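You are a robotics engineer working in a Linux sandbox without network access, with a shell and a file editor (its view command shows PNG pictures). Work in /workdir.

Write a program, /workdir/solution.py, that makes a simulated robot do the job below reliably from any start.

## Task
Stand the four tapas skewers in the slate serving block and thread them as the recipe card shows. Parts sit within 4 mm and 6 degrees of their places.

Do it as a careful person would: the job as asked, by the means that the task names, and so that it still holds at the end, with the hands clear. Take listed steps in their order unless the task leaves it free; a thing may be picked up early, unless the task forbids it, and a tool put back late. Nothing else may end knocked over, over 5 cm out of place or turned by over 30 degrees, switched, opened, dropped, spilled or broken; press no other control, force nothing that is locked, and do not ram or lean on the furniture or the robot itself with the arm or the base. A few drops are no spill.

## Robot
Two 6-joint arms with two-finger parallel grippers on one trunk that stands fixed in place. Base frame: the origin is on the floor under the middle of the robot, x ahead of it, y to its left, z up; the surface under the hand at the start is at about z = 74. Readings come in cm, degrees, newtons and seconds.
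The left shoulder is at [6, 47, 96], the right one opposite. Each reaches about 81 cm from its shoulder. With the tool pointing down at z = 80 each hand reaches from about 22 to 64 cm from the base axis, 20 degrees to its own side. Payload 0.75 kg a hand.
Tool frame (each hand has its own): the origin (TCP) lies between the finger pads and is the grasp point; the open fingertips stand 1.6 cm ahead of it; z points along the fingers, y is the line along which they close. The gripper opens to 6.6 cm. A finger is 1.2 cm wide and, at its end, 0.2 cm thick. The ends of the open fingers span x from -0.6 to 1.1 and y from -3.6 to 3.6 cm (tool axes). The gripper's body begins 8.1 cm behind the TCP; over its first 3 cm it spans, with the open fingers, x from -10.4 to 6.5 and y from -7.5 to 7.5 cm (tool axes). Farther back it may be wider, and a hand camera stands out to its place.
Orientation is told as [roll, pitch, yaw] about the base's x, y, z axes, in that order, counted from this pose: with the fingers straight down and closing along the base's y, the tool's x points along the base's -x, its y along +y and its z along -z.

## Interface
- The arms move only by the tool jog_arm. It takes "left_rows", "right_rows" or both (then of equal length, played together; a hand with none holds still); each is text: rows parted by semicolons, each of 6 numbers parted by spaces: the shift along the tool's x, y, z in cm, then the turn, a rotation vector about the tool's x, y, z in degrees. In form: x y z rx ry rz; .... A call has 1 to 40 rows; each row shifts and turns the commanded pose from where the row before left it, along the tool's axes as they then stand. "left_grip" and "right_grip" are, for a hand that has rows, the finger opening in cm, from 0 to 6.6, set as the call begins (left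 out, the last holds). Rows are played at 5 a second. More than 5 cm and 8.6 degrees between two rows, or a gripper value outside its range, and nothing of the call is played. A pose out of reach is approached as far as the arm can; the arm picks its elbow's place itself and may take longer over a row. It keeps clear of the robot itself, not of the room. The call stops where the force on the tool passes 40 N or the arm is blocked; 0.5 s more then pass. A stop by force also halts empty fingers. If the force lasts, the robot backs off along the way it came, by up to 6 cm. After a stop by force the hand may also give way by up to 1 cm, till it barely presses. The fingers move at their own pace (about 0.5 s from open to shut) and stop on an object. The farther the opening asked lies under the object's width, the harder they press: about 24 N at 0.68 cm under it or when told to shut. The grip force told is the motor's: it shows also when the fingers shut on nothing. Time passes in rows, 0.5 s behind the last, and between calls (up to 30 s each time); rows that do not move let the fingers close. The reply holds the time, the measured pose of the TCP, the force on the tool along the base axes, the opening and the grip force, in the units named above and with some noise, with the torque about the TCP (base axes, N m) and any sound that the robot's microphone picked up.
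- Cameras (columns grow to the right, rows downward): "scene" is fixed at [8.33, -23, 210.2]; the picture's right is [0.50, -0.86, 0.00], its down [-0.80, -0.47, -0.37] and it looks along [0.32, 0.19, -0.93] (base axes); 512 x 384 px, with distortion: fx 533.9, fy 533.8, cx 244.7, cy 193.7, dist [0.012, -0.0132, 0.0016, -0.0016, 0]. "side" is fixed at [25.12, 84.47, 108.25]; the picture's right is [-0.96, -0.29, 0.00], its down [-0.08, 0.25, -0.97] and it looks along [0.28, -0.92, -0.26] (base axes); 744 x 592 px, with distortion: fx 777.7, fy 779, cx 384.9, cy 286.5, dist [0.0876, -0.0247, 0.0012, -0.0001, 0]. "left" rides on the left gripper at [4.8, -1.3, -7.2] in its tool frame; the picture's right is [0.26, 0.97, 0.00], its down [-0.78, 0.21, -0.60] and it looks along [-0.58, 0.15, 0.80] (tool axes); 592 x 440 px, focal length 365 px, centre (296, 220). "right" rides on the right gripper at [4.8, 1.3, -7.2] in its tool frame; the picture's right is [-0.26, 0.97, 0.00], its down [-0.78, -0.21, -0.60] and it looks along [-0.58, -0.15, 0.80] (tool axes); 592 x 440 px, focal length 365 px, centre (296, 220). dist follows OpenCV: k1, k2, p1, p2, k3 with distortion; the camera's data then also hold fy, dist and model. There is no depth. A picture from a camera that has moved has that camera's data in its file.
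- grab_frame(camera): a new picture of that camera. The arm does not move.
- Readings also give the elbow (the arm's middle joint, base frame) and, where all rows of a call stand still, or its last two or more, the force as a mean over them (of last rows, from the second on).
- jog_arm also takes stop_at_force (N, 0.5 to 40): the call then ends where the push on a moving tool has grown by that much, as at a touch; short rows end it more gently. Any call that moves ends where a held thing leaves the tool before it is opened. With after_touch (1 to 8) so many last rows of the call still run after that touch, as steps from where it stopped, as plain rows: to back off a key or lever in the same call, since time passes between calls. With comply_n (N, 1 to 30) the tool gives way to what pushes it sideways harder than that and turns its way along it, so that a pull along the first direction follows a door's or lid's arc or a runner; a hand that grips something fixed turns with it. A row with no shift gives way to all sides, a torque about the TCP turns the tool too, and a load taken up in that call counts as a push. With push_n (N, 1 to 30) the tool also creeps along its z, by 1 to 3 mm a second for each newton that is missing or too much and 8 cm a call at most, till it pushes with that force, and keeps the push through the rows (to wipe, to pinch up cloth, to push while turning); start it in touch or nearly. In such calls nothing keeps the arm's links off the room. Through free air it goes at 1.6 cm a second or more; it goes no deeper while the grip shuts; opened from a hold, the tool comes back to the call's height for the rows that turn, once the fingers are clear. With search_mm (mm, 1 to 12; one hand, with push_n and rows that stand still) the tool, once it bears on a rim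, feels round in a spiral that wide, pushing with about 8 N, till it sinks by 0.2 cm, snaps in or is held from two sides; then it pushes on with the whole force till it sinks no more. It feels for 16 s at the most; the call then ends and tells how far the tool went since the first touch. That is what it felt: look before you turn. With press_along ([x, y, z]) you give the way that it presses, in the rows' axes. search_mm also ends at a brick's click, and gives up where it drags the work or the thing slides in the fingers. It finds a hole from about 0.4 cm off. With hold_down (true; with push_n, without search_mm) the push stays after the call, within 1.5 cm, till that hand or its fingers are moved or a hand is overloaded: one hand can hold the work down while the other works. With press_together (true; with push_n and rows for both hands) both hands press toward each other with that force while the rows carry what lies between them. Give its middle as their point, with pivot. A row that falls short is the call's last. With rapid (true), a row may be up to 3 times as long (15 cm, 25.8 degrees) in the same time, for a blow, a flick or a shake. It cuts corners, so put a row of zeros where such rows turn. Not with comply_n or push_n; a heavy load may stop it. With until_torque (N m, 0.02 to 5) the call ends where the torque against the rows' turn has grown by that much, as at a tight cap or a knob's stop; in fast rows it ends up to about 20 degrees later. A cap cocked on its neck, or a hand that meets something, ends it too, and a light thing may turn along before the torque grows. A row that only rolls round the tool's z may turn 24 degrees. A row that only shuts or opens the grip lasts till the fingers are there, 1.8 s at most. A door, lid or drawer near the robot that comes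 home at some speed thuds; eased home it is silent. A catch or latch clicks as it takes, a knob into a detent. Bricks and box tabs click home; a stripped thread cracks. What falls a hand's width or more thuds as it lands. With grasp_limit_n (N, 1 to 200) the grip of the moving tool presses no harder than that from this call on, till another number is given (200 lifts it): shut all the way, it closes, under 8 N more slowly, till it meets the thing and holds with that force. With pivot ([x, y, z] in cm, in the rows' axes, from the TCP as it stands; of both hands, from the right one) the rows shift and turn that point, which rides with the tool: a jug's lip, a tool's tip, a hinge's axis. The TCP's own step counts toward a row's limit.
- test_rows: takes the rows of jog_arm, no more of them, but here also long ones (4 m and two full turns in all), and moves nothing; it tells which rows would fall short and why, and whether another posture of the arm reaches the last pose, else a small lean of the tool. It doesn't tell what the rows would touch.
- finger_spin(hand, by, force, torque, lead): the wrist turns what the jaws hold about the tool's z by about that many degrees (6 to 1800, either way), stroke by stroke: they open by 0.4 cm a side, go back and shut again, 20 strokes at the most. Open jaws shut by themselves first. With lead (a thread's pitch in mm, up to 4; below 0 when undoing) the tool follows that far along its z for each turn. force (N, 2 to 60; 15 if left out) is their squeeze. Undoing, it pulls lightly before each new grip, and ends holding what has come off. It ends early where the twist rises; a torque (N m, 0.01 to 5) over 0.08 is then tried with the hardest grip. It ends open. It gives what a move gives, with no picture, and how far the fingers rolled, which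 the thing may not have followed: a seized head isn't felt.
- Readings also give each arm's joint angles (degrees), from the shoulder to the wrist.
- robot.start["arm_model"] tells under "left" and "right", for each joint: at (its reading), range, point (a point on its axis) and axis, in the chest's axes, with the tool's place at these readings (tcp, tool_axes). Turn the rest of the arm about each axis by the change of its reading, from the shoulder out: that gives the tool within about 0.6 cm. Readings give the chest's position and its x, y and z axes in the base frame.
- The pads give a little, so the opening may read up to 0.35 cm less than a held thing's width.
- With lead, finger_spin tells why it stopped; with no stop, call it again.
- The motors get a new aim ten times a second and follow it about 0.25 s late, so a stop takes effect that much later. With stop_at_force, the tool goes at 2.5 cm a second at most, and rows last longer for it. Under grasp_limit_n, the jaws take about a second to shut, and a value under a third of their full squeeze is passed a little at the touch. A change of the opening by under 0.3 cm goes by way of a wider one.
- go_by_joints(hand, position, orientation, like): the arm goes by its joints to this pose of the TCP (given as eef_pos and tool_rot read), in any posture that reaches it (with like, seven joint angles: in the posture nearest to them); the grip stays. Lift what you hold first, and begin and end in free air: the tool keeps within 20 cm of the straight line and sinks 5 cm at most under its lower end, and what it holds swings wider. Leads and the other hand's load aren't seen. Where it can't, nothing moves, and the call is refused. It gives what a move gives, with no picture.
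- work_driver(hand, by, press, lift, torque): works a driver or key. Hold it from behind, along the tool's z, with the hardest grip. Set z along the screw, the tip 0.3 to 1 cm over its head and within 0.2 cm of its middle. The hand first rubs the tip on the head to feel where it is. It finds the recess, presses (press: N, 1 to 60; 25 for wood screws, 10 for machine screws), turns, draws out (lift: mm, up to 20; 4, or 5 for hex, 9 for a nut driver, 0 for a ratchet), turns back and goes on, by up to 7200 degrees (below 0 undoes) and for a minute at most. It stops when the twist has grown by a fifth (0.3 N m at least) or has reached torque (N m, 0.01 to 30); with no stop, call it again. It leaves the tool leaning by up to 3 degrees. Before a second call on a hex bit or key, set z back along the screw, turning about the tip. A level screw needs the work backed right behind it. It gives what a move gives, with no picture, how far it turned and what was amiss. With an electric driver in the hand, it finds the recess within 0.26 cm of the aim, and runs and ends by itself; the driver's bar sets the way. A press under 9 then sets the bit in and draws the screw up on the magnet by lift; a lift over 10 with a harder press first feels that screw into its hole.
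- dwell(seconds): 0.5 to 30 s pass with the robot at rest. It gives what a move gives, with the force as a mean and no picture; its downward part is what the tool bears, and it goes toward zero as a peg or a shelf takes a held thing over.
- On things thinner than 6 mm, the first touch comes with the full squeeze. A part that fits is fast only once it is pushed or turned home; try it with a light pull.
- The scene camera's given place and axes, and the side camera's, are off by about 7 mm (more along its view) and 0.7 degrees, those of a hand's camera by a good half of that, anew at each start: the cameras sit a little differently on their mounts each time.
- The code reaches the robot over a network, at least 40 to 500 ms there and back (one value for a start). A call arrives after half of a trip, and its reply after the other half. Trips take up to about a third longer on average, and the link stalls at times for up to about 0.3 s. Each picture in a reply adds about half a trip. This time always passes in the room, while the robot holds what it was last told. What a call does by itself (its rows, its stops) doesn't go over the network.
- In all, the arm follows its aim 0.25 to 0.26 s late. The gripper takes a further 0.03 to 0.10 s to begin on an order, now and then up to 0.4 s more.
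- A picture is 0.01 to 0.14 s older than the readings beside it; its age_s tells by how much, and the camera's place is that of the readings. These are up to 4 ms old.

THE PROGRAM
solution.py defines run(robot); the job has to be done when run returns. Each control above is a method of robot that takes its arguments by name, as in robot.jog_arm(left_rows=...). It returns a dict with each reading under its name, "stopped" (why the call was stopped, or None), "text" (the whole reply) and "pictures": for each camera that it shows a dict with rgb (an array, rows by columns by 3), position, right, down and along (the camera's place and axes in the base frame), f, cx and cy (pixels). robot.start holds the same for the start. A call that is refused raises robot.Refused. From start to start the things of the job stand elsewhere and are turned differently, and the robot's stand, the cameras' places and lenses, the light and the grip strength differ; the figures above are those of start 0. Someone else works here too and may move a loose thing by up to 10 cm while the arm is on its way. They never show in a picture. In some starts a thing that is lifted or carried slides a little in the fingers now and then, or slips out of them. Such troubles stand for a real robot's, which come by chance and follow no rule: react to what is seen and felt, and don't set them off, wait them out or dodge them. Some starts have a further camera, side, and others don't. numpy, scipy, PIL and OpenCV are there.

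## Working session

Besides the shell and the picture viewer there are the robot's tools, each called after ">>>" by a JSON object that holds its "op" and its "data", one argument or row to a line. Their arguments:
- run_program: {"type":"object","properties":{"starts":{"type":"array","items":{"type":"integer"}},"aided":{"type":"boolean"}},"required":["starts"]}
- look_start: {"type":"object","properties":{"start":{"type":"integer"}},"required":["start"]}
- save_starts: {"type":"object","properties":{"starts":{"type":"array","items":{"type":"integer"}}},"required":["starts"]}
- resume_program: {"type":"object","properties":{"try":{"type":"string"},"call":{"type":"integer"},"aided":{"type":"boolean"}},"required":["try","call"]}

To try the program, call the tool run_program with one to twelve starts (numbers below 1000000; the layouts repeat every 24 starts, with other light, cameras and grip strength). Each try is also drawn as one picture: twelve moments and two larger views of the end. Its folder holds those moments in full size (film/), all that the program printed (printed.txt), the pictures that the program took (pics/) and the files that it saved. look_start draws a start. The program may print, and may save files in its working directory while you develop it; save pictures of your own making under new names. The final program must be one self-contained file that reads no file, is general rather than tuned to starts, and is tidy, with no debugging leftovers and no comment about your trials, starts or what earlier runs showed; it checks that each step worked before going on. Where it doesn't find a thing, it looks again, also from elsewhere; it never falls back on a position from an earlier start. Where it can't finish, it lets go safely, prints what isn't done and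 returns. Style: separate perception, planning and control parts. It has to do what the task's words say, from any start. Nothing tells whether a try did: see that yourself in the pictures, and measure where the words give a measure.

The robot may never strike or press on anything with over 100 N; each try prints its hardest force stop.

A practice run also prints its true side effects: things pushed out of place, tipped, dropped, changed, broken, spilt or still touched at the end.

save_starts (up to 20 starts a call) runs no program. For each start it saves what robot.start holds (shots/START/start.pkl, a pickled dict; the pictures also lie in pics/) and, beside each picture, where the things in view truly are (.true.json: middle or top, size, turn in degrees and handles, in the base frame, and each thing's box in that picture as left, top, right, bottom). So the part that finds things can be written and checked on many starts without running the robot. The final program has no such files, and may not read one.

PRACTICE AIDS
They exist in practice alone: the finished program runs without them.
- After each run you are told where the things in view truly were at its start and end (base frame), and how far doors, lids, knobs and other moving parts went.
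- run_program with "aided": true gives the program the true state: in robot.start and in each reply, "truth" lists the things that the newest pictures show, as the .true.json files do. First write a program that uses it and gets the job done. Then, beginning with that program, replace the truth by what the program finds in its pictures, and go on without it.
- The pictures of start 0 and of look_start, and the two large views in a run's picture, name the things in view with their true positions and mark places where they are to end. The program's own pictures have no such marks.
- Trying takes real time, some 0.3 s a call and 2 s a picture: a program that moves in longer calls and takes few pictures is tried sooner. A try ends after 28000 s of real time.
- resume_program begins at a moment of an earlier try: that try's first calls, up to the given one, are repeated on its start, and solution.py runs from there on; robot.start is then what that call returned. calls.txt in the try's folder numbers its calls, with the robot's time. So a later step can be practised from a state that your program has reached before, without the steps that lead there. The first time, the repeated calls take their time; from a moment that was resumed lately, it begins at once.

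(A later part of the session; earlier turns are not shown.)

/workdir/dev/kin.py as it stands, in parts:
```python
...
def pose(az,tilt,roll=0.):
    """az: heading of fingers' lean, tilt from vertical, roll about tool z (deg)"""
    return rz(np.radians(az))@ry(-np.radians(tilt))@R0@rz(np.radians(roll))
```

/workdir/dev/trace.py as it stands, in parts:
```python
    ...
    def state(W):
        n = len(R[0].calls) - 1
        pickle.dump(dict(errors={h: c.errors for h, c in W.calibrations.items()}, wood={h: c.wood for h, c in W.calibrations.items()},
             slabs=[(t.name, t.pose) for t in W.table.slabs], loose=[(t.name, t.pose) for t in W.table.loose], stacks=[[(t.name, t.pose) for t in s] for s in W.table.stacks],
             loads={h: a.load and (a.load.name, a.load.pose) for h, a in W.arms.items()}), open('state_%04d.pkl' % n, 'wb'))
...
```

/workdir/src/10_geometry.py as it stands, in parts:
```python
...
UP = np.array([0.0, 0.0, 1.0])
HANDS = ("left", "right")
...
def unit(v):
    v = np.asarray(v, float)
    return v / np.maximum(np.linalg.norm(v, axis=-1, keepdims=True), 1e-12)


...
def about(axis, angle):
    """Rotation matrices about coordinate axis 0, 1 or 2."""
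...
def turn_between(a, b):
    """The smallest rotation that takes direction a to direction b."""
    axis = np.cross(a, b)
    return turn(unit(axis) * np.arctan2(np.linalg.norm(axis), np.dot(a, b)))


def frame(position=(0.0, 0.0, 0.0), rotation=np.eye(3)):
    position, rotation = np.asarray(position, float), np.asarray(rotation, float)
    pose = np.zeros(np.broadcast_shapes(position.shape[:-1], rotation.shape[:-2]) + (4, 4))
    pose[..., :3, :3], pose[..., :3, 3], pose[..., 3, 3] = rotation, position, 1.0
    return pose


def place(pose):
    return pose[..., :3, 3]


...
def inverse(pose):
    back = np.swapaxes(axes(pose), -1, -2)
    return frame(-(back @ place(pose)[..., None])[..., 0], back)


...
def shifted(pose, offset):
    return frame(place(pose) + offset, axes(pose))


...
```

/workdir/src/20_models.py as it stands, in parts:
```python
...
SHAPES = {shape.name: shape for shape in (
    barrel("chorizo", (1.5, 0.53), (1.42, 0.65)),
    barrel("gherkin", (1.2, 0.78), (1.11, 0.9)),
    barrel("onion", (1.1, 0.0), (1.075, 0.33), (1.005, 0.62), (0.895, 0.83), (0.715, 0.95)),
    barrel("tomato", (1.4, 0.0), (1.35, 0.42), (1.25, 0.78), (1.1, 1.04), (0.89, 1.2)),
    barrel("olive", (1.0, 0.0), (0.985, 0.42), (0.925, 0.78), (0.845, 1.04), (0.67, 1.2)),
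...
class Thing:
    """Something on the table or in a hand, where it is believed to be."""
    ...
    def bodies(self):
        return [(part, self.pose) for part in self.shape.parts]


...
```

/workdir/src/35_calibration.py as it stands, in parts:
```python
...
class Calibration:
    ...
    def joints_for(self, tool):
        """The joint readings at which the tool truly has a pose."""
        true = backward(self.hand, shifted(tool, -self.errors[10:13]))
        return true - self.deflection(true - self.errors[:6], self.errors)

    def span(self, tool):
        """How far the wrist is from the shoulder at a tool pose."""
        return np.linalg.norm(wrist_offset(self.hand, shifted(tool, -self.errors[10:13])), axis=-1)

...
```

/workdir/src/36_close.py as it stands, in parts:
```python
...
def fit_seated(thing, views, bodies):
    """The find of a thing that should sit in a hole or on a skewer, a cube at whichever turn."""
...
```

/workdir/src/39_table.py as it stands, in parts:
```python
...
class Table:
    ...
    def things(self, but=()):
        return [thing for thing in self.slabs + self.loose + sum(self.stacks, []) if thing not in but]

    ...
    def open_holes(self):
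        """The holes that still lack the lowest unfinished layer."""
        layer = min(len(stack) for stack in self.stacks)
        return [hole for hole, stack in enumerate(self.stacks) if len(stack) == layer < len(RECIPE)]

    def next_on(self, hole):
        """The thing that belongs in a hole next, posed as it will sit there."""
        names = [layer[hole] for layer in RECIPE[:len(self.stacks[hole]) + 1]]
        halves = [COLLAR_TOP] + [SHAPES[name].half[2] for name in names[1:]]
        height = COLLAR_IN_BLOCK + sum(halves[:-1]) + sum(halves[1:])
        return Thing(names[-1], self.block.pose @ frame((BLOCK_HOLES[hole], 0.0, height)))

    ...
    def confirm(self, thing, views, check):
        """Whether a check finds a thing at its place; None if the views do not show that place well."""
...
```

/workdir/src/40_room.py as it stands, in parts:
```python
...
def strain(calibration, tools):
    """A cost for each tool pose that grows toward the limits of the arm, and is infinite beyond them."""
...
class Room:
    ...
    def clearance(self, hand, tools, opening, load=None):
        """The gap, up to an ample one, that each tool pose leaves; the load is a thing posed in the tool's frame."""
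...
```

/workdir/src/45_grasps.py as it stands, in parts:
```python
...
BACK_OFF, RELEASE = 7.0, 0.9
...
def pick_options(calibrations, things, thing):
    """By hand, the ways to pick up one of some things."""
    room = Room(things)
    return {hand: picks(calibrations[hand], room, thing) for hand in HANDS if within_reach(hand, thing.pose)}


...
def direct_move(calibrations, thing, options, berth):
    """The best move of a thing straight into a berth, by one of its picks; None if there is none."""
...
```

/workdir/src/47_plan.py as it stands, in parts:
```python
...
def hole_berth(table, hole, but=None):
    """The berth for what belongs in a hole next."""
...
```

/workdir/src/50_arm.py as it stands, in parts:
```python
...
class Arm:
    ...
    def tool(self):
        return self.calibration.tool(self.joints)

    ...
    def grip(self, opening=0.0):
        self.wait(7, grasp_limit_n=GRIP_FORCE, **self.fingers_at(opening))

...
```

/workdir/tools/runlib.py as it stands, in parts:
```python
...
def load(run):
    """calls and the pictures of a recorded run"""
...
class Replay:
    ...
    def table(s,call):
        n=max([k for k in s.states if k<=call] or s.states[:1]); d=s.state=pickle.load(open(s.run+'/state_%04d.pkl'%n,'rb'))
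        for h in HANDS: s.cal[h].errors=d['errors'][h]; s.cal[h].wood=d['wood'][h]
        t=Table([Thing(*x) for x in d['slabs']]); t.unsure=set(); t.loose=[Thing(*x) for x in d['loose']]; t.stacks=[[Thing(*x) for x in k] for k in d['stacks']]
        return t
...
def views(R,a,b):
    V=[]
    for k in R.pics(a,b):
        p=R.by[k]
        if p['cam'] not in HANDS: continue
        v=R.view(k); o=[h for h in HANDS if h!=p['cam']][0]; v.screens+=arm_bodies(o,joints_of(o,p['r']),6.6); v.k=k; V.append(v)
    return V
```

```bash
cd /workdir; ls runs | grep 027 | tr '\n' ' '; echo; cut -c1-200 runs/027_start50607/notes.txt | tail -40; ls runs/027_start50607
```

```text
027_start31219 027_start50001 027_start50102 027_start50203 027_start50304 027_start50405 027_start50506 027_start50607 027_start50708 027_start50809 027_start50910 027_start51011 
330  seated 0.92 skewer [0. 0. 0.] t0.1  4 
330  follow 0.92 skewer [66.45 -9.83 77.88] t0 h0 d [-0.01 -0.   -0.  ] 4
330  follow 1.08 chorizo [39.04 11.9  74.67] t1 h0 d [ 0.03 -0.06 -0.01] 4
330  follow 1.08 chorizo [35.25 25.27 74.65] t0 h0 d [ 0.01  0.05 -0.  ] 4
330  follow 0.99 olive [36.71 33.31 75.21] t1 h0 d [ 0.    0.06 -0.01] 4
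330  follow 1.06 olive [63.03 23.85 75.21] t1 h0 d [-0.01 -0.01  0.  ] 4
330  follow 1.00 manchego [49.27 47.19 75.02] t1 h84 d [-0.01 -0.02  0.01] 4
330  follow 0.99 manchego [57.08 45.78 75.  ] t0 h-30 d [ 0.01  0.01 -0.01] 4
330  follow 0.95 tomato [36.84 -9.83 75.21] t1 h0 d [-0.06  0.07  0.01] 4
330  follow 0.90 onion [ 43.53 -24.78  76.15] t0 h0 d [-0.11  0.03 -0.  ] 4
330  follow 0.88 gherkin [ 37.9 -33.3  74.9] t0 h0 d [-0.11  0.03 -0.01] 4
330  follow 0.96 gherkin [ 62.31 -36.78  74.9 ] t0 h0 d [-0.04 -0.03 -0.  ] 4
330  follow 0.86 onion [ 64.58 -29.99  74.96] t1 h0 d [ 0.03 -0.01  0.01] 4
330  follow 0.94 tomato [ 39.1  -19.02  75.22] t2 h0 d [-0.1   0.04  0.01] 4
330  seated 0.95 skewer [-0.   -0.04  0.01] t0.1  4 
330  seated 0.92 skewer [-0.03 -0.06  0.02] t0.1  4 
330  seated 0.93 skewer [-0.03 -0.03  0.04] t0.1  4 
330 update 23 views; missing {} stacks [1, 1, 1, 0] blk [59.4   7.99 74.  ] []
330 === NONE
379  seated 0.92 skewer [-0.   -0.01  0.05] t0.2  4 
379  seated 0.92 skewer [-0. -0.  0.] t0.2  4 
379  follow 0.92 skewer [66.44 -9.84 77.94] t0 h0 d [-0.01 -0.01  0.06] 4
379  follow 1.04 chorizo [39.02 11.96 74.66] t0 h0 d [-0.03  0.06 -0.01] 4
379  follow 1.08 chorizo [35.27 25.24 74.66] t1 h0 d [ 0.02 -0.03  0.01] 4
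379  follow 1.04 olive [36.74 33.3  75.2 ] t0 h0 d [ 0.03 -0.02 -0.01] 4
379  follow 1.02 olive [63.05 23.85 75.2 ] t0 h0 d [ 0.02 -0.   -0.  ] 4
379  follow 1.01 manchego [49.29 47.18 75.  ] t0 h84 d [ 0.02 -0.01 -0.01] 4
379  follow 1.00 manchego [57.05 45.75 75.  ] t0 h60 d [-0.03 -0.03  0.  ] 4
379  follow 0.96 tomato [36.83 -9.85 75.22] t1 h0 d [-0.01 -0.01  0.01] 4
379  follow 0.91 onion [ 43.57 -24.83  76.16] t1 h0 d [ 0.04 -0.05  0.01] 4
379  follow 0.95 gherkin [ 37.93 -33.3   74.91] t1 h0 d [ 0.03 -0.    0.01] 4
379  follow 1.00 gherkin [ 62.37 -36.78  74.91] t0 h0 d [0.06 0.   0.01] 4
379  follow 0.91 onion [ 64.52 -29.95  74.97] t2 h0 d [-0.06  0.04  0.01] 4
379  follow 0.94 tomato [ 39.14 -19.05  75.29] t1 h0 d [ 0.05 -0.02  0.07] 4
379  seated 0.95 skewer [-0.04 -0.02  0.03] t0.3  3 
379  seated 0.94 skewer [-0.01  0.02  0.06] t0.2  4 
379  seated 0.94 skewer [-0.03  0.01  0.08] t0.1  4 
379 update 24 views; missing {} stacks [1, 1, 1, 0] blk [59.44  8.   74.  ] []
379 === NONE
384 END cpu 122 clock 959
calls.pkl
calls.txt
film
film.png
notes.txt
pics
printed.txt
solution.py
state_0072.pkl
state_0093.pkl
state_0106.pkl
state_0123.pkl
state_0144.pkl
state_0180.pkl
state_0203.pkl
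state_0234.pkl
state_0282.pkl
state_0330.pkl
state_0379.pkl
```

```bash
cd /workdir; cat dev/trace.py | head -60; wc -l runs/027_start50809/notes.txt; ls runs/027_start50809
```

```text
def _trace():
    g = globals(); R = []
    def note(*a): R[0].note(*a)
    def tru(name, at):
        c = [t for t in R[0].truth or [] if SHORT.get(t['name']) == name]
        if not c: return ''
        t = min(c, key=lambda t: np.linalg.norm(np.array(t['centre']) - at)); return 'TRUE %s y%.0f t%.0f' % (t['centre'], t['yaw'], t['tilt'])
    def wrap(owner, name, before=None, after=None):
        f = g[name] if owner is None else getattr(owner, name)
        def w(*a, **k):
            if before: before(*a, **k)
            r = f(*a, **k)
            if after: after(r, *a, **k)
            return r
        if owner is None: g[name] = w
        else: setattr(owner, name, w)
    def show(t): return '%s %s t%.0f h%.0f' % (t.name, place(t.pose), np.degrees(tilt_of(t.pose)), np.degrees(own_heading(t)))
    def state(W):
        n = len(R[0].calls) - 1
        pickle.dump(dict(errors={h: c.errors for h, c in W.calibrations.items()}, wood={h: c.wood for h, c in W.calibrations.items()},
             slabs=[(t.name, t.pose) for t in W.table.slabs], loose=[(t.name, t.pose) for t in W.table.loose], stacks=[[(t.name, t.pose) for t in s] for s in W.table.stacks],
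             loads={h: a.load and (a.load.name, a.load.pose) for h, a in W.arms.items()}), open('state_%04d.pkl' % n, 'wb'))
    WP = []  # hooks_first
    import os
    START = int(os.getcwd().split('start')[-1]) if 'start' in os.getcwd() else -1
    if 'hooks' in g: g['hooks'](START, wrap, note, WP)
    wrap(Workplace, '__init__', after=lambda r, s, *a: WP.append(s))
    wrap(None, 'calibrate', after=lambda r, *a: note('calibrated', r))
    wrap(None, 'next_move', before=lambda *a: state(WP[0]), after=lambda m, *a: note('=== NONE' if m is None else '=== %s %s -> %s cost %.1f lean %.0f drop %.1f open %.1f' % (m.hand, show(m.thing), m.berth.hole if m.berth.hole is not None else place(m.berth.pose), m.cost, np.degrees(tilt_of(m.pick.tool)), m.way.drop, m.pick.opening)))
    wrap(Table, 'update', after=lambda r, s, v: note('update', len(v), 'views; missing', dict(s.missing()), 'stacks', [len(x) for x in s.stacks], 'blk', place(s.block.pose), [show(t) for t in s.loose if is_lying(t)]))
    wrap(Table, 'follow', after=lambda r, s, t, v, b: note(' follow %.2f' % r.merit, show(r.thing), 'd', place(r.thing.pose) - place(t.pose), len(v)))
    wrap(None, 'fit_seated', after=lambda r, t, v, b: note(' seated %.2f' % r.merit, t.name, place(r.thing.pose) - place(t.pose), 't%.1f' % np.degrees(tilt_of(r.thing.pose)), 'yaw %.1f' % np.degrees(off_square(own_heading(r.thing) - heading_of(WP[0].table.block.pose[:3, 0]))) if t.name == 'manchego' else '', len(v), tru(t.name, place(t.pose))))
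    wrap(Handling, 'track', after=lambda r, s, v: note(' track', show(s.thing)))
    wrap(None, 'fit_held', after=lambda r, l, v: note(' held %.2f' % r.merit, place(r.thing.pose), 'moved %.2f %.1f' % (gap(l.pose, r.thing.pose)[0], np.degrees(gap(l.pose, r.thing.pose)[1])), 'axis', r.thing.pose[:3, 2], 'w %.2f' % v.opening))
    wrap(Handling, 'find_hole', after=lambda r, s, v: note(' hole', r - place(s.berth.pose) + UP, len(v)))
    wrap(None, 'fit_standing', after=lambda r, t, v, *a: len(a) > 1 and note(' tip %.2f' % r.edges, along_axis(Thing('skewer', r.pose), SKEWER_TIP) - along_axis(t, SKEWER_TIP), 't%.1f' % np.degrees(tilt_of(r.pose)), len(v), tru('skewer', place(t.pose))))
    CR = []
    AIM = []
    def crept(r, s, *a, **k):
        if not AIM: return
        end, m = AIM; Rr = about(2, heading_of(m - SHOULDER[s.hand]))
        CR.append('%.0f,%.0f/%.2f' % (*((s.locate(end, sinking(s.calibration, s.joints, end, m[2] - 0.05)) - m) @ Rr)[:2] * 100, s.locate(end)[2] - m[2]))
    wrap(Arm, 'creep', after=crept)
    def entering(s, m): CR.clear(); AIM[:] = [carry(inverse(s.pointing(m)), m[None])[0], m]
    wrap(Handling, 'enter', before=entering, after=lambda r, s, m: (AIM.clear(), note(' enter', r, *CR, R[0].last.get(s.arm.hand + '_force'), 'p%.0f r%.0f' % tuple(np.degrees(s.arm.joints[[4, 3]])))))
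    wrap(Handling, 'slide_home', after=lambda r, s, m, mid: note(' home', place(s.arm.tool) - place(s.pointing(mid - (s.berth.entry - ENTRY - s.way.drop) * UP)), R[0].last.get(s.arm.hand + '_force')))
    wrap(None, 'set_right', before=lambda w, p: (CR.clear(), state(w), note('=== right', show(p))), after=lambda r, w, p: note(' righted', r, *CR))
    wrap(None, 'lay_down', before=lambda w, a: note('=== lay down'))
    for E in (Setback, Rethink):
        def init(s, *a, E=E): Exception.__init__(s, *a); note('!!!', E.__name__, *a)
        E.__init__ = init
    g['TROUBLES'] = (Setback,)
    inner = g['run']
    def run(robot):
        R.append(Recorder(robot))
        try: inner(R[0])
        except Exception:
            import traceback; note(traceback.format_exc()); print(traceback.format_exc()[-500:])
407 runs/027_start50809/notes.txt
calls.pkl
calls.txt
film
film.png
notes.txt
pics
printed.txt
solution.py
state_0077.pkl
state_0106.pkl
state_0152.pkl
state_0182.pkl
state_0211.pkl
state_0244.pkl
state_0260.pkl
state_0291.pkl
state_0324.pkl
state_0362.pkl
state_0383.pkl
state_0396.pkl
state_0414.pkl
state_0435.pkl
state_0448.pkl
state_0457.pkl
state_0470.pkl
state_0479.pkl
state_0492.pkl
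state_0500.pkl
state_0531.pkl
state_0545.pkl
state_0577.pkl
state_0603.pkl
state_0613.pkl
state_0650.pkl
state_0671.pkl
state_0702.pkl
state_0733.pkl
state_0875.pkl
state_0927.pkl
state_0976.pkl
state_1027.pkl
state_1176.pkl
state_1178.pkl
state_1296.pkl
```

```bash
cd /workdir; grep -E "===|!!!|update" runs/027_start50607/notes.txt | cut -c1-170; cat > tools/_a.py <<'EOF'
from runlib import *
for run in ('027_start50607','021_start87' if os.path.exists('/workdir/runs/021_start87') else '022_start87'):
    R=Replay(run); t=R.table(379 if '027' in run else 0); print(run,'block',place(t.block.pose))
    for h in HANDS: print('  ',h,'shoulder shift',R.cal[h].errors[10:13],np.degrees(R.cal[h].errors[:6]))
    for sk in [x for x in t.loose if x.name=='skewer']:
        opt=pick_options(R.cal,t.things(),sk)
        print('  skewer',place(sk.pose),{h:(len(o),round(min([p.cost for p in o],default=np.nan),1)) for h,o in opt.items()})
        for hole in t.open_holes():
            m=direct_move(R.cal,sk,opt,hole_berth(t,hole,sk)); print('      hole',hole,place(t.next_on(hole).pose)[:2],m and (m.hand,round(m.cost,1)))
EOF
./py tools/_a.py; grep -E "===" runs/022_start87/notes.txt | head -8 | cut -c1-150
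```

```text
72 update 32 views; missing {} stacks [0, 0, 0, 0] blk [59.4  8.  74. ] []
72 === right skewer [ 53.99 -11.15  77.85] t0 h0 -> [26.    0.   74.69] cost 23.1 lean 55 drop 0.4 open 3.0
93 === left skewer [25.93 -0.07 74.72] t88 h0 -> 3 cost 10.2 lean 40 drop 0.0 open 3.8
106 !!! Rethink
106 === left skewer [25.78  0.18 74.6 ] t90 h-0 -> 2 cost 4.3 lean 40 drop 0.0 open 1.3
123 === right skewer [ 58.19 -10.69  77.89] t0 h0 -> [26.    0.   74.69] cost 25.8 lean 55 drop 0.4 open 3.0
144 === left skewer [25.84 -0.03 74.71] t89 h0 -> 1 cost 6.8 lean 30 drop 0.0 open 3.5
180 === right skewer [ 62.37 -10.23  77.89] t0 h0 -> [ 26.   -14.    74.69] cost 19.0 lean 50 drop 0.4 open 3.0
203 === left skewer [ 26.07 -13.89  74.7 ] t89 h90 -> 0 cost 6.2 lean 35 drop 0.0 open 3.8
234 === NONE
282 update 23 views; missing {} stacks [1, 1, 1, 0] blk [59.37  7.97 74.  ] []
282 === NONE
330 update 23 views; missing {} stacks [1, 1, 1, 0] blk [59.4   7.99 74.  ] []
330 === NONE
379 update 24 views; missing {} stacks [1, 1, 1, 0] blk [59.44  8.   74.  ] []
379 === NONE
027_start50607 block [59.44  8.   74.  ]
   left shoulder shift [-0.27  0.22  0.2 ] [-1.37  0.67 -0.29  3.71 -1.02  0.13]
   right shoulder shift [ 0.27 -0.22  0.31] [-1.79 -0.41  0.44  5.44 -0.72  1.65]
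  skewer [66.44 -9.84 77.94] {'right': (9, np.float64(2.0))}
      hole 3 [65.88  1.72] None
022_start87 block [59.4  8.  74. ]
   left shoulder shift [-0.27  0.27  0.09] [-1.42  0.69 -0.49  3.72 -1.04 -0.07]
   right shoulder shift [ 0.27 -0.27  0.57] [-1.75 -0.45  0.2   5.47 -0.78  1.62]
  skewer [66.56 -9.73 77.88] {'right': (5, np.float64(7.9))}
      hole 0 [52.94 14.27] None
      hole 1 [57.25 10.09] None
      hole 2 [61.56  5.92] None
      hole 3 [65.87  1.74] None
  skewer [ 62.36 -10.2   77.89] {'right': (8, np.float64(4.0))}
      hole 0 [52.94 14.27] None
      hole 1 [57.25 10.09] None
      hole 2 [61.56  5.92] None
      hole 3 [65.87  1.74] None
  skewer [ 58.2  -10.68  77.91] {'left': (0, nan), 'right': (12, np.float64(2.5))}
      hole 0 [52.94 14.27] None
      hole 1 [57.25 10.09] None
      hole 2 [61.56  5.92] None
      hole 3 [65.87  1.74] None
  skewer [ 53.99 -11.15  77.91] {'left': (2, np.float64(16.9)), 'right': (24, np.float64(0.9))}
      hole 0 [52.94 14.27] ('left', np.float64(20.8))
      hole 1 [57.25 10.09] ('left', np.float64(20.9))
      hole 2 [61.56  5.92] ('left', np.float64(21.1))
      hole 3 [65.87  1.74] ('left', np.float64(24.4))
76 === right skewer [ 53.99 -11.15  77.91] t0 h0 -> [26.    0.   74.69] cost 23.1 lean 55 drop 0.4 open 3.0
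100 === left skewer [25.96  0.16 74.72] t88 h-0 -> 3 cost 10.1 lean 40 drop 0.0 open 3.8
131 === right skewer [ 58.2  -10.68  77.91] t0 h0 -> [ 26.   -14.    74.69] cost 19.4 lean 50 drop 0.4 open 3.0
164 === left skewer [ 25.88 -13.75  74.7 ] t89 h90 -> 2 cost 6.7 lean 35 drop 0.0 open 3.8
196 === right skewer [ 62.36 -10.2   77.89] t0 h0 -> [ 26.   -14.    74.69] cost 19.3 lean 45 drop 0.4 open 3.0
220 === left skewer [ 26.01 -13.89  74.71] t89 h90 -> 1 cost 6.5 lean 35 drop 0.0 open 3.8
249 === right skewer [66.56 -9.73 77.88] t0 h0 -> [ 26.   -14.    74.69] cost 18.9 lean 45 drop 0.4 open 3.0
272 === left skewer [ 25.96 -13.81  74.71] t88 h90 -> 0 cost 6.3 lean 40 drop 0.0 open 3.8
```

```bash
cd /workdir; grep -vE " follow| track| held| tip" runs/027_start50809/notes.txt | sed -n '60,200p' | cut -c1-170
```

```text
362  seated 0.92 gherkin [-0.03 -0.18  0.06] t0.5  1 
362 === left manchego [59.24 12.58 75.04] t2 h23 -> [26.  0. 75.] cost 17.8 lean 20 drop 0.0 open 3.7
383 === right manchego [26.    0.06 75.  ] t0 h70 -> 0 cost 9.6 lean 45 drop 1.4 open 3.7
396 !!! Rethink
396 === right manchego [25.93  0.11 75.1 ] t0 h69 -> 2 cost 6.4 lean 45 drop 0.0 open 2.0
406  enter True -6,-6/0.64 -3,3/0.68 -6,5/-0.78 [-1.1, -0.8, 1.1] p19 r-33
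410  home [ 0.04 -0.    0.3 ] [0.4, -0.2, 1.8]
414  seated 0.94 manchego [ 0.11 -0.1  -0.03] t1.0 yaw -0.0 1 
414 === left manchego [55.89 18.36 76.21] t0 h62 -> [26.  0. 75.] cost 18.1 lean 0 drop 0.0 open 3.9
435 === right manchego [25.96  0.26 75.01] t1 h39 -> 0 cost 10.0 lean 45 drop 1.4 open 3.7
448 !!! Rethink
448 === right manchego [25.77  0.25 75.1 ] t0 h39 -> [ 26. -14.  75.] cost 18.9 lean 45 drop 0.0 open 2.0
457 === right manchego [ 26.01 -13.88  75.02] t1 h89 -> 0 cost 9.6 lean 45 drop 1.4 open 3.7
470 !!! Rethink
470 === right manchego [ 25.98 -13.69  75.08] t1 h-2 -> [ 26. -14.  75.] cost 19.6 lean 45 drop 0.0 open 2.0
479 === right manchego [ 25.82 -14.15  75.01] t1 h-0 -> 0 cost 9.6 lean 45 drop 1.4 open 3.7
492 !!! Rethink
492 === right manchego [ 25.85 -13.91  75.08] t0 h89 -> [ 26. -14.  75.] cost 18.4 lean 45 drop 0.0 open 2.0
500 === right manchego [ 26.3  -14.01  75.02] t1 h16 -> 0 cost 9.4 lean 45 drop 1.4 open 3.7
522  enter True -6,-3/-0.76 -4,-4/-0.59 [2.7, 2.0, -0.4] p43 r-13
527  home [ 0.02 -0.12  0.2 ] [0.5, 0.7, 1.2]
531  seated 0.93 manchego [ 0.11 -0.03 -0.04] t0.9 yaw -0.3 1 
531 === right onion [37.35 -5.01 74.96] t1 h0 -> 1 cost 3.5 lean 35 drop 0.0 open 3.8
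535 !!! Setback the onion is not where it was
545  seated 0.77 gherkin [-0.01 -0.02 -0.02] t0.6  2 
545  seated 0.85 skewer [-0.22  0.03 -0.09] t0.4  2 
545  seated 0.92 manchego [-0.08 -0.02 -0.05] t0.9 yaw -0.1 3 
545  seated 0.85 skewer [0.01 0.06 0.  ] t0.2  2 
545  seated 0.71 gherkin [ 0.07 -0.01 -0.15] t3.0  2 
545  seated 0.58 onion [-0.42  0.16  0.12] t0.5  2 
545 update 3 views; missing {} stacks [3, 2, 3, 3] blk [58.64 -9.27 74.  ] []
545 === right onion [ 50.32 -29.29  76.15] t0 h0 -> 1 cost 3.5 lean 35 drop 0.0 open 3.8
569  enter True 12,-1/0.79 -13,1/0.64 -4,-1/0.71 -7,-1/-0.60 [-1.6, -0.8, 0.7] p43 r1
573  home [-0.11 -0.16  0.13] [-0.3, -1.3, 1.4]
577  seated 0.94 onion [-0.04 -0.12  0.14] t0.7  1 
577 === left olive [43.98 33.09 75.2 ] t0 h0 -> 2 cost 8.9 lean 55 drop 0.0 open 3.6
602  enter False 16,-4/1.49 5,0/1.14 4,-0/1.15 -4,3/1.10 6,2/-0.16 [-0.9, 0.9, 0.9] p40 r5
603 !!! Rethink
603 === left olive [44.03 33.07 75.35] t1 h0 -> [26.   0.  75.2] cost 15.0 lean 52 drop 0.0 open 1.9
613 === right olive [26.07 -0.14 75.21] t1 h0 -> 2 cost 1.8 lean 20 drop 0.0 open 3.6
643  enter True -4,26/1.03 -4,24/1.02 -4,-26/1.10 -4,-26/1.10 -8,-3/1.16 14,7/1.29 10,11/1.26 -10,7/1.22 -10,-2/1.20 -14,-5/-1.25 [-5.4, -4.3, -0.1] p60 r-2
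646  home [-0.05  0.07  0.29] [0.6, 0.9, 1.5]
650  seated 0.82 olive [ 0.04 -0.04  0.08] t0.5  1 
650 === left olive [63.84 29.27 75.2 ] t0 h0 -> [26.   0.  75.2] cost 13.5 lean 15 drop 0.0 open 3.6
671 === right olive [26.05 -0.19 75.2 ] t0 h0 -> 0 cost 6.3 lean 45 drop 0.0 open 3.6
695  enter True -4,10/0.30 12,4/0.96 -5,4/0.72 4,-2/-0.87 [-2.1, -0.5, 0.5] p30 r-4
698  home [ 0.03 -0.09  0.19] [-1.8, -2.1, 1.5]
702  seated 0.89 olive [ 0.1  -0.04  0.14] t0.5  1 
702 === right tomato [ 49.66 -38.53  76.4 ] t0 h0 -> 1 cost 3.3 lean 35 drop 0.0 open 4.4
726  enter True 14,21/0.91 -11,-2/0.65 5,-1/1.08 -5,1/0.89 -9,-0/-1.35 [-2.0, -2.0, 0.8] p40 r-3
729  home [0.09 0.01 0.36] [1.1, 0.6, 1.0]
733  seated 0.90 tomato [ 0.05 -0.09  0.01] t1.5  1 
733 === right tomato [ 37.51 -22.75  75.22] t1 h0 -> 3 cost 0.6 lean 5 drop 0.0 open 4.4
755  enter True -10,19/0.65 0,-3/0.73 -4,-4/-0.83 [-4.9, -3.7, 0.3] p74 r3
758  home [0.13 0.03 0.39] [0.8, 0.4, 1.1]
762  seated 0.47 tomato [-0.6  -0.23 -0.15] t1.1  1 
764  seated 0.42 tomato [-0.2  -0.44 -0.55] t4.3  2 
764 !!! Setback the tomato is not seen in its place
776  seated 0.88 olive [-0.05  0.02 -0.08] t0.5  3 
776  seated 0.36 tomato [-0.11  0.45 -0.44] t0.5  3 
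776  seated 0.22 onion [ 0.15 -0.06  0.07] t4.0  3 
776  seated 0.53 gherkin [-0.21 -0.09  0.12] t5.6  3 
776  seated 0.59 skewer [-0.02 -0.04  0.02] t0.3  3 
776  seated 0.51 gherkin [-0.11 -0.22 -0.03] t3.7  3 
776 update 3 views; missing {'gherkin': 1, 'tomato': 1} stacks [4, 4, 4, 1] blk [58.68 -9.27 74.  ] ['onion [ 58.23 -25.26  75.1 ] t89 h8']
825  seated 0.87 olive [ 0.01  0.02 -0.11] t0.4  3 
825  seated 0.82 skewer [-0.05  0.01 -0.12] t0.6  3 
825  seated 0.82 tomato [-0.12 -0.03 -0.07] t0.7  3 
825  seated 0.72 skewer [-0.06 -0.04 -0.01] t0.5  3 
825  seated 0.83 olive [ 0.01 -0.01  0.01] t0.9  4 
825  seated 0.83 skewer [-0.04 -0.09 -0.09] t4.1  2 
825  seated 0.60 skewer [-0.04 -0.02 -0.08] t0.3  4 
825  seated 0.48 gherkin [-0.01 -0.06  0.09] t1.6  4 
825 update 24 views; missing {'gherkin': 1, 'tomato': 1} stacks [4, 4, 4, 1] blk [58.69 -9.25 74.  ] []
875  seated 0.87 olive [ 0.02  0.01 -0.08] t1.4  3 
875  seated 0.83 skewer [ 0.    0.03 -0.03] t0.7  3 
875  seated 0.90 tomato [ 0.05 -0.01 -0.11] t0.5  3 
875  seated 0.84 olive [-0.    0.01 -0.02] t0.8  3 
875  seated 0.53 skewer [-0.01  0.02 -0.05] t0.4  4 
875  seated 0.51 skewer [-0.06 -0.06 -0.05] t0.4  4 
875  seated 0.17 skewer [ 0.02 -0.17 -0.03] t4.7  4 
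875  seated 0.23 skewer [-0.02  0.24 -0.06] t8.7  4 
875  seated 0.20 skewer [ 0.01  0.12 -0.1 ] t1.2  4 
875  seated 0.19 skewer [-0.09  0.04 -0.15] t7.9  4 
875 update 24 views; missing {'skewer': 1, 'gherkin': 1, 'tomato': 1} stacks [4, 4, 4, 0] blk [58.71 -9.27 74.  ] []
875 === NONE
927  seated 0.88 olive [-0.01  0.03  0.03] t0.8  3 
927  seated 0.88 skewer [ 0.05 -0.03 -0.01] t0.2  3 
927  seated 0.86 tomato [-0.02  0.06  0.09] t0.7  4 
927  seated 0.76 skewer [ 0.01 -0.03 -0.02] t0.3  4 
927  seated 0.87 olive [ 0.03  0.1  -0.12] t0.6  4 
927  seated 0.83 skewer [-0.09  0.    0.06] t0.7  3 
927  seated 0.45 skewer [-0.14 -0.07 -0.03] t1.2  4 
927  seated 0.19 skewer [ 0.11 -0.15 -0.03] t6.1  4 
927  seated 0.18 skewer [-0.14 -0.09 -0.02] t4.0  4 
927  seated 0.19 skewer [-0.17 -0.5  -0.04] t7.5  3 
927  seated 0.18 skewer [0.12 0.09 0.06] t4.5  3 
927 update 25 views; missing {'skewer': 1, 'gherkin': 1, 'tomato': 1} stacks [4, 4, 4, 0] blk [58.69 -9.24 74.  ] []
927 === NONE
976  seated 0.91 olive [-0.01 -0.    0.01] t0.3  2 
976  seated 0.86 tomato [-0.01 -0.02 -0.05] t0.9  2 
976  seated 0.79 skewer [-0.09 -0.08 -0.06] t1.8  3 
976  seated 0.88 olive [-0.05 -0.07  0.03] t0.6  4 
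976  seated 0.58 skewer [-0.09 -0.05 -0.05] t0.6  4 
976  seated 0.52 gherkin [-0.11 -0.14  0.22] t1.3  4 
976 update 24 views; missing {'gherkin': 1, 'tomato': 1} stacks [4, 4, 4, 1] blk [58.7  -9.27 74.  ] []
976 === NONE
1027  seated 0.85 olive [-0.03 -0.01  0.02] t1.6  3 
1027  seated 0.82 tomato [-0.01  0.12  0.02] t1.8  4 
1027  seated 0.81 skewer [0.04 0.02 0.05] t0.2  3 
1027  seated 0.87 olive [0.05 0.01 0.04] t1.2  2 
1027  seated 0.53 skewer [-0.03  0.1  -0.05] t0.7  4 
1027  seated 0.56 skewer [-0.09  0.01 -0.02] t0.5  4 
1027  seated 0.56 gherkin [-0.09 -0.06  0.24] t1.3  4 
1027  seated 0.77 skewer [-0.03  0.02  0.03] t0.7  3 
1027 update 25 views; missing {'tomato': 1} stacks [4, 4, 4, 2] blk [58.7  -9.28 74.  ] []
1027 === right onion [39.03  2.38 74.95] t0 h0 -> 3 cost 0.8 lean 10 drop 0.0 open 3.8
1057  enter True -9,-5/1.03 8,-7/1.08 6,-7/1.06 -15,8/1.03 -10,11/1.11 -8,6/1.14 11,4/1.20 0,-5/1.17 -13,2/1.07 -10,9/-0.81 [-1.1, -1.1, 1.5] p65 r3
1062 !!! Setback the onion stuck on its way down
1073  seated 0.90 olive [-0.01 -0.02  0.01] t0.3  3 
1073  seated 0.81 skewer [-0.09  0.    0.  ] t0.8  2 
1073  seated 0.87 tomato [ 0.03 -0.13  0.  ] t0.9  2 
1073  seated 0.80 olive [-0.03  0.01  0.03] t1.2  2 
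1073  seated 0.42 gherkin [-0.02  0.13  0.06] t2.0  2 
1073  seated 0.60 skewer [ 0.11  0.12 -0.05] t1.5  2 
1073  seated 0.41 gherkin [-0.12  0.08  0.08] t1.8  2 
1073 update 3 views; missing {'gherkin': 1, 'tomato': 1} stacks [4, 4, 4, 1] blk [58.71 -9.26 74.  ] []
1122  seated 0.79 tomato [0.   0.07 0.06] t0.4  2 
1122  seated 0.87 olive [ 0.01 -0.05 -0.02] t0.0  4 
1122  seated 0.54 skewer [-0.12 -0.11 -0.05] t1.7  2 
1122  seated 0.52 skewer [-0.15  0.02 -0.  ] t1.1  2 
1122  seated 0.35 skewer [-0.29 -0.25  0.06] t2.7  2 
1122  seated 0.13 skewer [ 0.06 -0.24 -0.03] t5.4  2 
1122  seated 0.27 skewer [ 0.31 -0.28  0.03] t6.5  3 
1122  seated 0.27 skewer [-0.16 -0.13 -0.07] t1.5  2 
1122 update 24 views; missing {'skewer': 1, 'gherkin': 1, 'tomato': 1} stacks [4, 4, 4, 0] blk [58.72 -9.28 74.  ] []
1176  seated 0.85 olive [ 0.01  0.02 -0.  ] t1.1  3 
1176  seated 0.71 skewer [-0.02 -0.1   0.  ] t2.1  2 
1176  seated 0.82 tomato [-0.05 -0.04  0.06] t1.0  3 
1176  seated 0.78 skewer [0.01 0.02 0.04] t3.5  4 
1176  seated 0.50 skewer [-0.1   0.05 -0.03] t2.5  3 
```

```bash
cd /workdir; cat src/36_close.py; sed -n '/^93 ===/,/^123 ===/p' runs/027_start50607/notes.txt | cut -c1-170; cat > tools/_a.py <<'EOF'
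from runlib import *
def why(R,call,hole):
    t=R.table(call); h,(name,grip)=[(h,l) for h,l in R.state['loads'].items() if l][0]; cal=R.cal[h]; berth=hole_berth(t,hole)
    poses=berth.pose@frame(rotation=about(2,berth.turns))
    if name!='skewer': poses=np.concatenate([poses,poses@frame(rotation=about(0,np.pi))])
    tools=poses@inverse(grip); ok=(tools[:,2,2]<-np.cos(np.radians(75))); tools=tools[ok]
    width=2*SHAPES[name].parts[0].corners[:,0].max(); H=np.append(np.linspace(berth.entry,0.4,int(berth.entry/1.2)+2),0.0)
    sp=np.array([cal.span(shifted(tools,x*UP)) for x in H]); order=np.argsort(sp.max(0))[:4]
    print(R.run[-10:],call,h,name,'grip',place(grip),grip[:3,2],'heights',H,'highest',berth.highest_release)
    for i in order:
        T=shifted(tools[i],H[:,None]*UP); J=np.degrees(cal.joints_for(T))
        print('   lean %.0f bank %.2f'%(np.degrees(np.arccos(-tools[i,2,2])),tools[i,2,1]),'span',sp[:,i][[0,-1]],'J0',J[0].round(),'J1',J[-1].round(),'\n       strain',strain(cal,T),'\n       clear',np.minimum(*(berth.room.clearance(h,T,o) for o in (width,width+RELEASE))))
        if sp[:,i].min()>61: break
R=Replay('027_start50607'); why(R,106,3)
R=Replay('027_start50809')
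for c in (396,448,470,492): why(R,c,0)
why(R,603,2)
EOF
./py tools/_a.py
```

```text
# =============================================================================
# Perception: things in the hand and right before it
# =============================================================================

def is_lying(thing):
    return tilt_of(thing.pose) > np.radians(15)


def own_heading(thing):
    """The heading that tells how a thing is turned; round things that stand have none to tell."""
    if is_lying(thing):
        return heading_of(thing.pose[:3, 2])
    return heading_of(thing.pose[:3, 0]) if thing.name == "manchego" else 0.0


def off_square(angle):
    """An angle less the nearest multiple of a quarter turn."""
    return (angle + np.pi / 4) % (np.pi / 2) - np.pi / 4


def pressed_side(load):
    """The direction, in a load's own frame, along which the pads press it."""
    across = load.pose[1, :3]
    if load.name == "manchego" or abs(across[2]) > 0.8:
        return np.sign(across) * (np.abs(across) == np.abs(across).max())
    return unit(across * [1.0, 1.0, 0.0])


def pressed_width(load):
    return np.ptp(load.shape.parts[0].corners @ pressed_side(load))


def fit_held(load, view):
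    """The find of a load, which is posed in the tool's frame and may have slid or turned between the pads."""
    centre = place(load.pose) * [1.0, 0.0, 1.0]
    squared = turn_between(axes(load.pose) @ pressed_side(load), [0.0, 1.0, 0.0]) @ axes(load.pose)
    swung = about(1, np.radians([8, -8, 18, -18, 32, -32, 50, -50, 70, -70, 90])) @ squared
    spread, best = np.array([*np.radians([3.0, 6.0, 3.0]), 0.25, 0.06, 0.25]), None
    for rotation, search in itertools.product([squared, axes(load.pose), *swung], (0.3, 1.0)):
        guess = Thing(load.name, view.tool @ frame(centre, rotation))
        found = fit(guess, [view], spread, search, slack=0.0, pivot=view.tool @ frame(centre))
        best = found if best is None or found.edges > best.edges + 0.04 else best
        if best.edges > CERTAIN:
            break
    # One picture tells little of distance, so a load that has not moved across the line of sight keeps most of it.
    pose = inverse(view.tool) @ best.pose
    sight, shift = unit(centre - place(inverse(view.tool) @ view.pose)), place(pose) - centre
    if np.linalg.norm(np.cross(sight, shift)) < 0.2:
        pose = shifted(pose, -0.65 * (shift @ sight) * sight)
    return Find(best.edges, Thing(load.name, pose))


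def along_axis(thing, height):
    """The point at a height on a thing's own axis."""
    return place(thing.pose) + height * thing.pose[:3, 2]


def fit_standing(skewer, views, bodies, slack=0.03):
    """The fit of a skewer that stands in a hole, upright or leaning as far as the hole lets it."""
    foot, best = frame(along_axis(skewer, PEG_MIDDLE)), None
    leans = np.radians(np.concatenate([np.zeros((1, 3)), ring(4.5, count=8), ring(8.0, count=12)]))
    for pose in [skewer.pose, *(foot @ frame(rotation=turn(leans)) @ frame(-PEG_MIDDLE * UP))]:
        found = fit(Thing("skewer", pose), views, leeway(2.0, 0.0, 0.2, 0.12), 0.35, bodies, slack, foot, (0.12, 0.1, 0.07))
        best = found if best is None or found.edges > best.edges + 0.02 else best
        if best.edges > CERTAIN:
            break
    return best


def fit_seated(thing, views, bodies):
    """The find of a thing that should sit in a hole or on a skewer, a cube at whichever turn."""
    if thing.name == "skewer":
        best = fit_standing(thing, views, bodies)
    else:
        turns = np.radians(np.arange(0.0, 90.0, 15.0 if thing.name == "manchego" else 90.0))
        spread = leeway(2.5, 8.0 * (thing.name == "manchego"), 0.35, 0.12)
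        best = max((fit(Thing(thing.name, thing.pose @ frame(rotation=about(2, angle))), views, spread, search, bodies)
                    for angle in turns for search in (0.3, 0.8)), key=lambda found: found.edges)
    return Find(best.edges * min(1.0, 0.5 + best.colour / 0.2), Thing(thing.name, best.pose))
93 === left skewer [25.93 -0.07 74.72] t88 h0 -> 3 cost 10.2 lean 40 drop 0.0 open 3.8
98  follow 0.71 skewer [25.79  0.16 74.7 ] t89 h-0 d [-0.14  0.23 -0.02] 2
100  track skewer [25.78  0.17 74.6 ] t90 h0
102  track skewer [25.78  0.18 74.6 ] t90 h-0
106  held 0.87 [0.24 0.02 1.33] moved 0.21 9.6 axis [-0.78  0.02 -0.63] w 1.28
106 !!! Rethink
106 === left skewer [25.78  0.18 74.6 ] t90 h-0 -> 2 cost 4.3 lean 40 drop 0.0 open 1.3
112  held 0.97 [ 0.28 -0.    1.45] moved 0.13 1.7 axis [-0.79  0.01 -0.61] w 1.28
112  hole [ 0.02 -0.02  0.05] 3
117  enter True -5,15/0.72 -9,7/0.61 -5,-2/0.63 -13,-12/-0.58 [-0.7, 0.2, 2.4] p39 r57
118  held 0.89 [0.25 0.   1.5 ] moved 0.06 0.9 axis [-0.8   0.01 -0.6 ] w 1.28
119  home [-0.15  0.01  0.1 ] [-5.6, 5.4, 3.3]
123  seated 0.94 skewer [ 0.04 -0.02  0.05] t0.2  1 
123 === right skewer [ 58.19 -10.69  77.89] t0 h0 -> [26.    0.   74.69] cost 25.8 lean 55 drop 0.4 open 3.0
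start50607 106 left skewer grip [0.24 0.02 1.33] [-0.78  0.02 -0.63] heights [3.5  2.47 1.43 0.4  0.  ] highest 0.0
   lean 51 bank 0.02 span [58.96 59.11] J0 [-37.  66. -51.   4.  26.  -8.] J1 [-37.  70. -53.   5.  23.  -9.] 
       strain [1.84 2.42 3.22 4.26  inf] 
       clear [2.5  2.25 1.48 0.76 0.41]
   lean 51 bank 0.02 span [59.07 59.22] J0 [-34.  66. -52. -19.  27.  21.] J1 [-34.  70. -54. -21.  24.  23.] 
       strain [2.01 2.64 3.49  inf  inf] 
       clear [2.5  2.21 1.48 0.71 0.36]
   lean 51 bank 0.02 span [59.48 59.63] J0 [-39.  68. -56.  22.  32. -32.] J1 [-39.  72. -58.  25.  29. -34.] 
       strain [3.08 3.89  inf  inf  inf] 
       clear [2.5  2.28 1.4  0.7  0.35]
   lean 51 bank 0.02 span [59.81 59.96] J0 [-31.  70. -60. -34.  35.  41.] J1 [-31.  74. -62. -36.  33.  43.] 
       strain [inf inf inf inf inf] 
       clear [2.5  2.29 1.45 0.65 0.29]
start50809 396 right manchego grip [ 0.5  -0.02  1.17] [-0.7  -0.   -0.71] heights [8.4 7.4 6.4 5.4 4.4 3.4 2.4 1.4 0.4 0. ] highest 5.100018892531989
   lean 44 bank -0.00 span [60.19 59.46] J0 [ 37.  63. -66. -11.  48.  19.] J1 [ 37.  67. -57. -14.  36.  23.] 
       strain [ inf  inf 1.74 1.66 1.61 1.62 1.71 1.89 2.19 2.34] 
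       clear [1.58 0.95 0.8  0.83 0.84 0.83 0.86 0.84 0.59 0.31]
   lean 44 bank -0.00 span [72.71 72.11] J0 [ 23.  71. -79.  47.  94. -85.] J1 [ 23.  78. -79.  47.  90. -89.] 
       strain [inf inf inf inf inf inf inf inf inf inf] 
       clear [1.61 0.91 0.92 0.9  0.92 0.89 0.91 0.89 0.9  0.88]
start50809 448 right manchego grip [ 0.21 -0.02  1.06] [-0.7  -0.01 -0.71] heights [8.4 7.4 6.4 5.4 4.4 3.4 2.4 1.4 0.4 0. ] highest 5.100018892531989
   lean 45 bank -0.01 span [60.01 59.33] J0 [ 37.  62. -63. -12.  47.  20.] J1 [ 37.  67. -56. -15.  35.  25.] 
       strain [ inf 1.71 1.6  1.52 1.46 1.45 1.52 1.68 1.96 2.11] 
       clear [ 1.27  0.97  0.82  0.81  0.83  0.83  0.84  0.82  0.24 -0.04]
   lean 45 bank -0.01 span [72.5  71.94] J0 [ 23.  72. -79.  47.  94. -85.] J1 [ 23.  78. -79.  47.  89. -90.] 
       strain [inf inf inf inf inf inf inf inf inf inf] 
       clear [1.3  0.92 0.9  0.88 0.89 0.91 0.89 0.9  0.87 0.9 ]
start50809 470 right manchego grip [ 0.24 -0.02  0.93] [-0.7   0.   -0.71] heights [8.4 7.4 6.4 5.4 4.4 3.4 2.4 1.4 0.4 0. ] highest 5.100018892531989
   lean 45 bank 0.00 span [60.12 59.45] J0 [ 37.  63. -65. -12.  48.  21.] J1 [ 37.  67. -57. -15.  36.  25.] 
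       strain [ inf 1.8  1.7  1.63 1.6  1.63 1.75 1.97 2.31 2.49] 
       clear [ 1.27  0.98  0.83  0.81  0.84  0.86  0.84  0.87  0.27 -0.01]
   lean 45 bank 0.00 span [72.49 71.94] J0 [ 23.  72. -79.  47.  94. -84.] J1 [ 23.  78. -79.  47.  89. -89.] 
       strain [inf inf inf inf inf inf inf inf inf inf] 
       clear [1.31 0.93 0.9  0.89 0.89 0.91 0.89 0.91 0.87 0.9 ]
start50809 492 right manchego grip [ 0.26 -0.01  1.05] [-0.7  -0.   -0.71] heights [8.4 7.4 6.4 5.4 4.4 3.4 2.4 1.4 0.4 0. ] highest 5.100018892531989
   lean 45 bank -0.00 span [60.05 59.36] J0 [ 37.  63. -64. -11.  47.  19.] J1 [ 37.  67. -56. -15.  36.  24.] 
       strain [ inf 1.74 1.63 1.54 1.49 1.48 1.56 1.73 2.01 2.17] 
       clear [1.32 0.97 0.82 0.81 0.83 0.85 0.84 0.85 0.31 0.03]
   lean 45 bank -0.00 span [72.64 72.08] J0 [ 23.  72. -79.  47.  94. -85.] J1 [ 23.  78. -79.  47.  89. -89.] 
       strain [inf inf inf inf inf inf inf inf inf inf] 
       clear [1.35 0.92 0.9  0.91 0.89 0.91 0.88 0.9  0.88 0.9 ]
start50809 603 left olive grip [ 0.3  -0.    1.06] [-0.79 -0.01 -0.61] heights [6.4 5.4 4.4 3.4 2.4 1.4 0.4 0. ] highest 2.8999984105932386
   lean 52 bank -0.01 span [60.21 59.77] J0 [-49.  65. -66.   5.  40.  -7.] J1 [-49.  69. -60.   6.  31.  -9.] 
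       strain [ inf  inf  inf 2.37 2.57 2.88 3.34 3.58] 
       clear [1.64 0.87 0.81 0.74 0.77 0.74 0.76 0.74]
   lean 52 bank -0.01 span [60.3  59.86] J0 [-46.  66. -68. -11.  41.  13.] J1 [-46.  69. -61. -14.  32.  17.] 
       strain [ inf  inf  inf  inf 2.96 3.31 3.8  4.05] 
       clear [1.64 0.86 0.83 0.73 0.76 0.73 0.75 0.73]
   lean 52 bank -0.01 span [60.75 60.32] J0 [-52.  72. -79.  17.  49. -23.] J1 [-52.  73. -68.  22.  38. -29.] 
       strain [inf inf inf inf inf inf inf inf] 
       clear [1.63 0.89 0.79 0.75 0.78 0.75 0.77 0.76]
   lean 52 bank -0.01 span [61.01 60.58] J0 [-44.  72. -79. -23.  50.  29.] J1 [-44.  77. -77. -26.  43.  33.] 
       strain [inf inf inf inf inf inf inf inf] 
       clear [1.65 0.85 0.85 0.73 0.76 0.73 0.74 0.73]
```

```bash
cd /workdir; cat > tools/t_top.py <<'EOF'
from runlib import *
import sys,re
part=int(sys.argv[1]); out=[]
runs=sorted(glob.glob('/workdir/runs/022_start*'))+sorted(glob.glob('/workdir/runs/027_start*'))
for k,d in enumerate(runs):
    if k%2!=part: continue
    R=Replay(d.split('/')[-1]); hole=held=None; first=False
    for line in open(d+'/notes.txt'):
        m=re.match(r'(\d+) === (left|right) (\w+) .* -> (\d) cost',line)
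        if m: call,name,hole,first=int(m[1]),m[3],int(m[4]),True
        m=re.match(r'(\d+)  held \S+ \[(.*?)\] .* axis \[(.*?)\]',line)
        if m: held=frame(np.array(m[2].split(),float),turn_between(UP,unit(np.array(m[3].split(),float))))
        m=re.match(r'(\d+)  tip .* (\d) *$',line)
        if m and first:
            first=False; n=int(m[1]); t=R.table(call); V=views(R,call,n)[-int(m[2]):]
            for v in V: v.screens+=Thing(name,v.tool@held).bodies()
            stack=t.stacks[hole]; res=[]
            for thing in (stack[-1] if len(stack)>1 else None,t.next_on(hole)):
                got=[]
                def check(th,vs,b):
                    f=fit_seated(th,vs,b); got.append((f.merit,np.linalg.norm(place(f.thing.pose)-place(th.pose)))); return f
                if thing: t.confirm(Thing(thing.name,thing.pose) if thing not in stack else thing,V,check)
                res.append((thing and thing.name,*(got[0] if got else (np.nan,np.nan))))
            out.append((d[-10:],n,*res))
    pickle.dump(out,open('/workdir/view/top%d.pkl'%part,'wb'))
EOF
(timeout 570 ./py tools/t_top.py 0 > view/a0.txt 2>&1 &) ; timeout 570 ./py tools/t_top.py 1 > view/a1.txt 2>&1; sleep 5; cat view/a0.txt view/a1.txt | tail; cat > tools/_b.py <<'EOF'
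import pickle,numpy as np
np.set_printoptions(precision=2,suppress=True,linewidth=200)
O=[x for p in (0,1) for x in pickle.load(open('/workdir/view/top%d.pkl'%p,'rb'))]
for col,lab in ((2,'true top'),(3,'phantom')):
    for n in ('chorizo','gherkin','manchego','onion','olive','tomato'):
        r=[(x[col][1],x[col][2],x[0],x[1]) for x in O if x[col][0]==n]
        if not r: continue
        ok=sorted(x for x in r if np.isfinite(x[0]))
        print(lab,n,len(r),'unseen',len(r)-len(ok),'median %.2f'%np.median([x[0] for x in ok]),[('%.2f/%.2f'%x[:2],)+(x[2:] if i<1 else ()) for i,x in enumerate((ok if col==2 else ok[::-1])[:5])])
EOF
./py tools/_b.py
```

```text
true top chorizo 46 unseen 8 median 0.91 [('0.73/0.11', '22_start94', 501), ('0.82/0.06',), ('0.84/0.04',), ('0.85/0.20',), ('0.86/0.14',)]
true top gherkin 46 unseen 7 median 0.88 [('0.45/0.08', 'start50809', 1046), ('0.75/0.09',), ('0.77/0.08',), ('0.78/0.18',), ('0.79/0.15',)]
true top manchego 47 unseen 0 median 0.95 [('0.90/0.07', 'start50405', 567), ('0.91/0.15',), ('0.91/0.14',), ('0.91/0.12',), ('0.92/0.14',)]
true top onion 46 unseen 0 median 0.96 [('0.48/0.59', 'start50809', 751), ('0.87/0.02',), ('0.93/0.02',), ('0.93/0.11',), ('0.93/0.05',)]
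phantom chorizo 46 unseen 11 median 0.08 [('0.12/0.60', '22_start92', 216), ('0.11/0.23',), ('0.11/0.52',), ('0.10/0.29',), ('0.10/0.18',)]
phantom gherkin 46 unseen 6 median 0.10 [('0.23/0.26', '22_start87', 349), ('0.13/0.58',), ('0.13/0.59',), ('0.12/0.54',), ('0.12/0.30',)]
phantom manchego 46 unseen 0 median 0.21 [('0.32/0.79', 'start50203', 496), ('0.29/0.58',), ('0.27/0.25',), ('0.26/0.35',), ('0.25/0.55',)]
phantom onion 46 unseen 0 median 0.33 [('0.59/0.29', 'start50001', 376), ('0.58/0.64',), ('0.52/0.20',), ('0.50/0.94',), ('0.47/0.38',)]
phantom olive 47 unseen 0 median 0.16 [('0.29/0.92', 'start50102', 492), ('0.29/0.92',), ('0.26/0.61',), ('0.24/0.92',), ('0.23/0.30',)]
phantom tomato 46 unseen 0 median 0.13 [('0.22/0.52', 'start50102', 558), ('0.19/0.26',), ('0.18/0.31',), ('0.17/0.57',), ('0.16/0.13',)]
```

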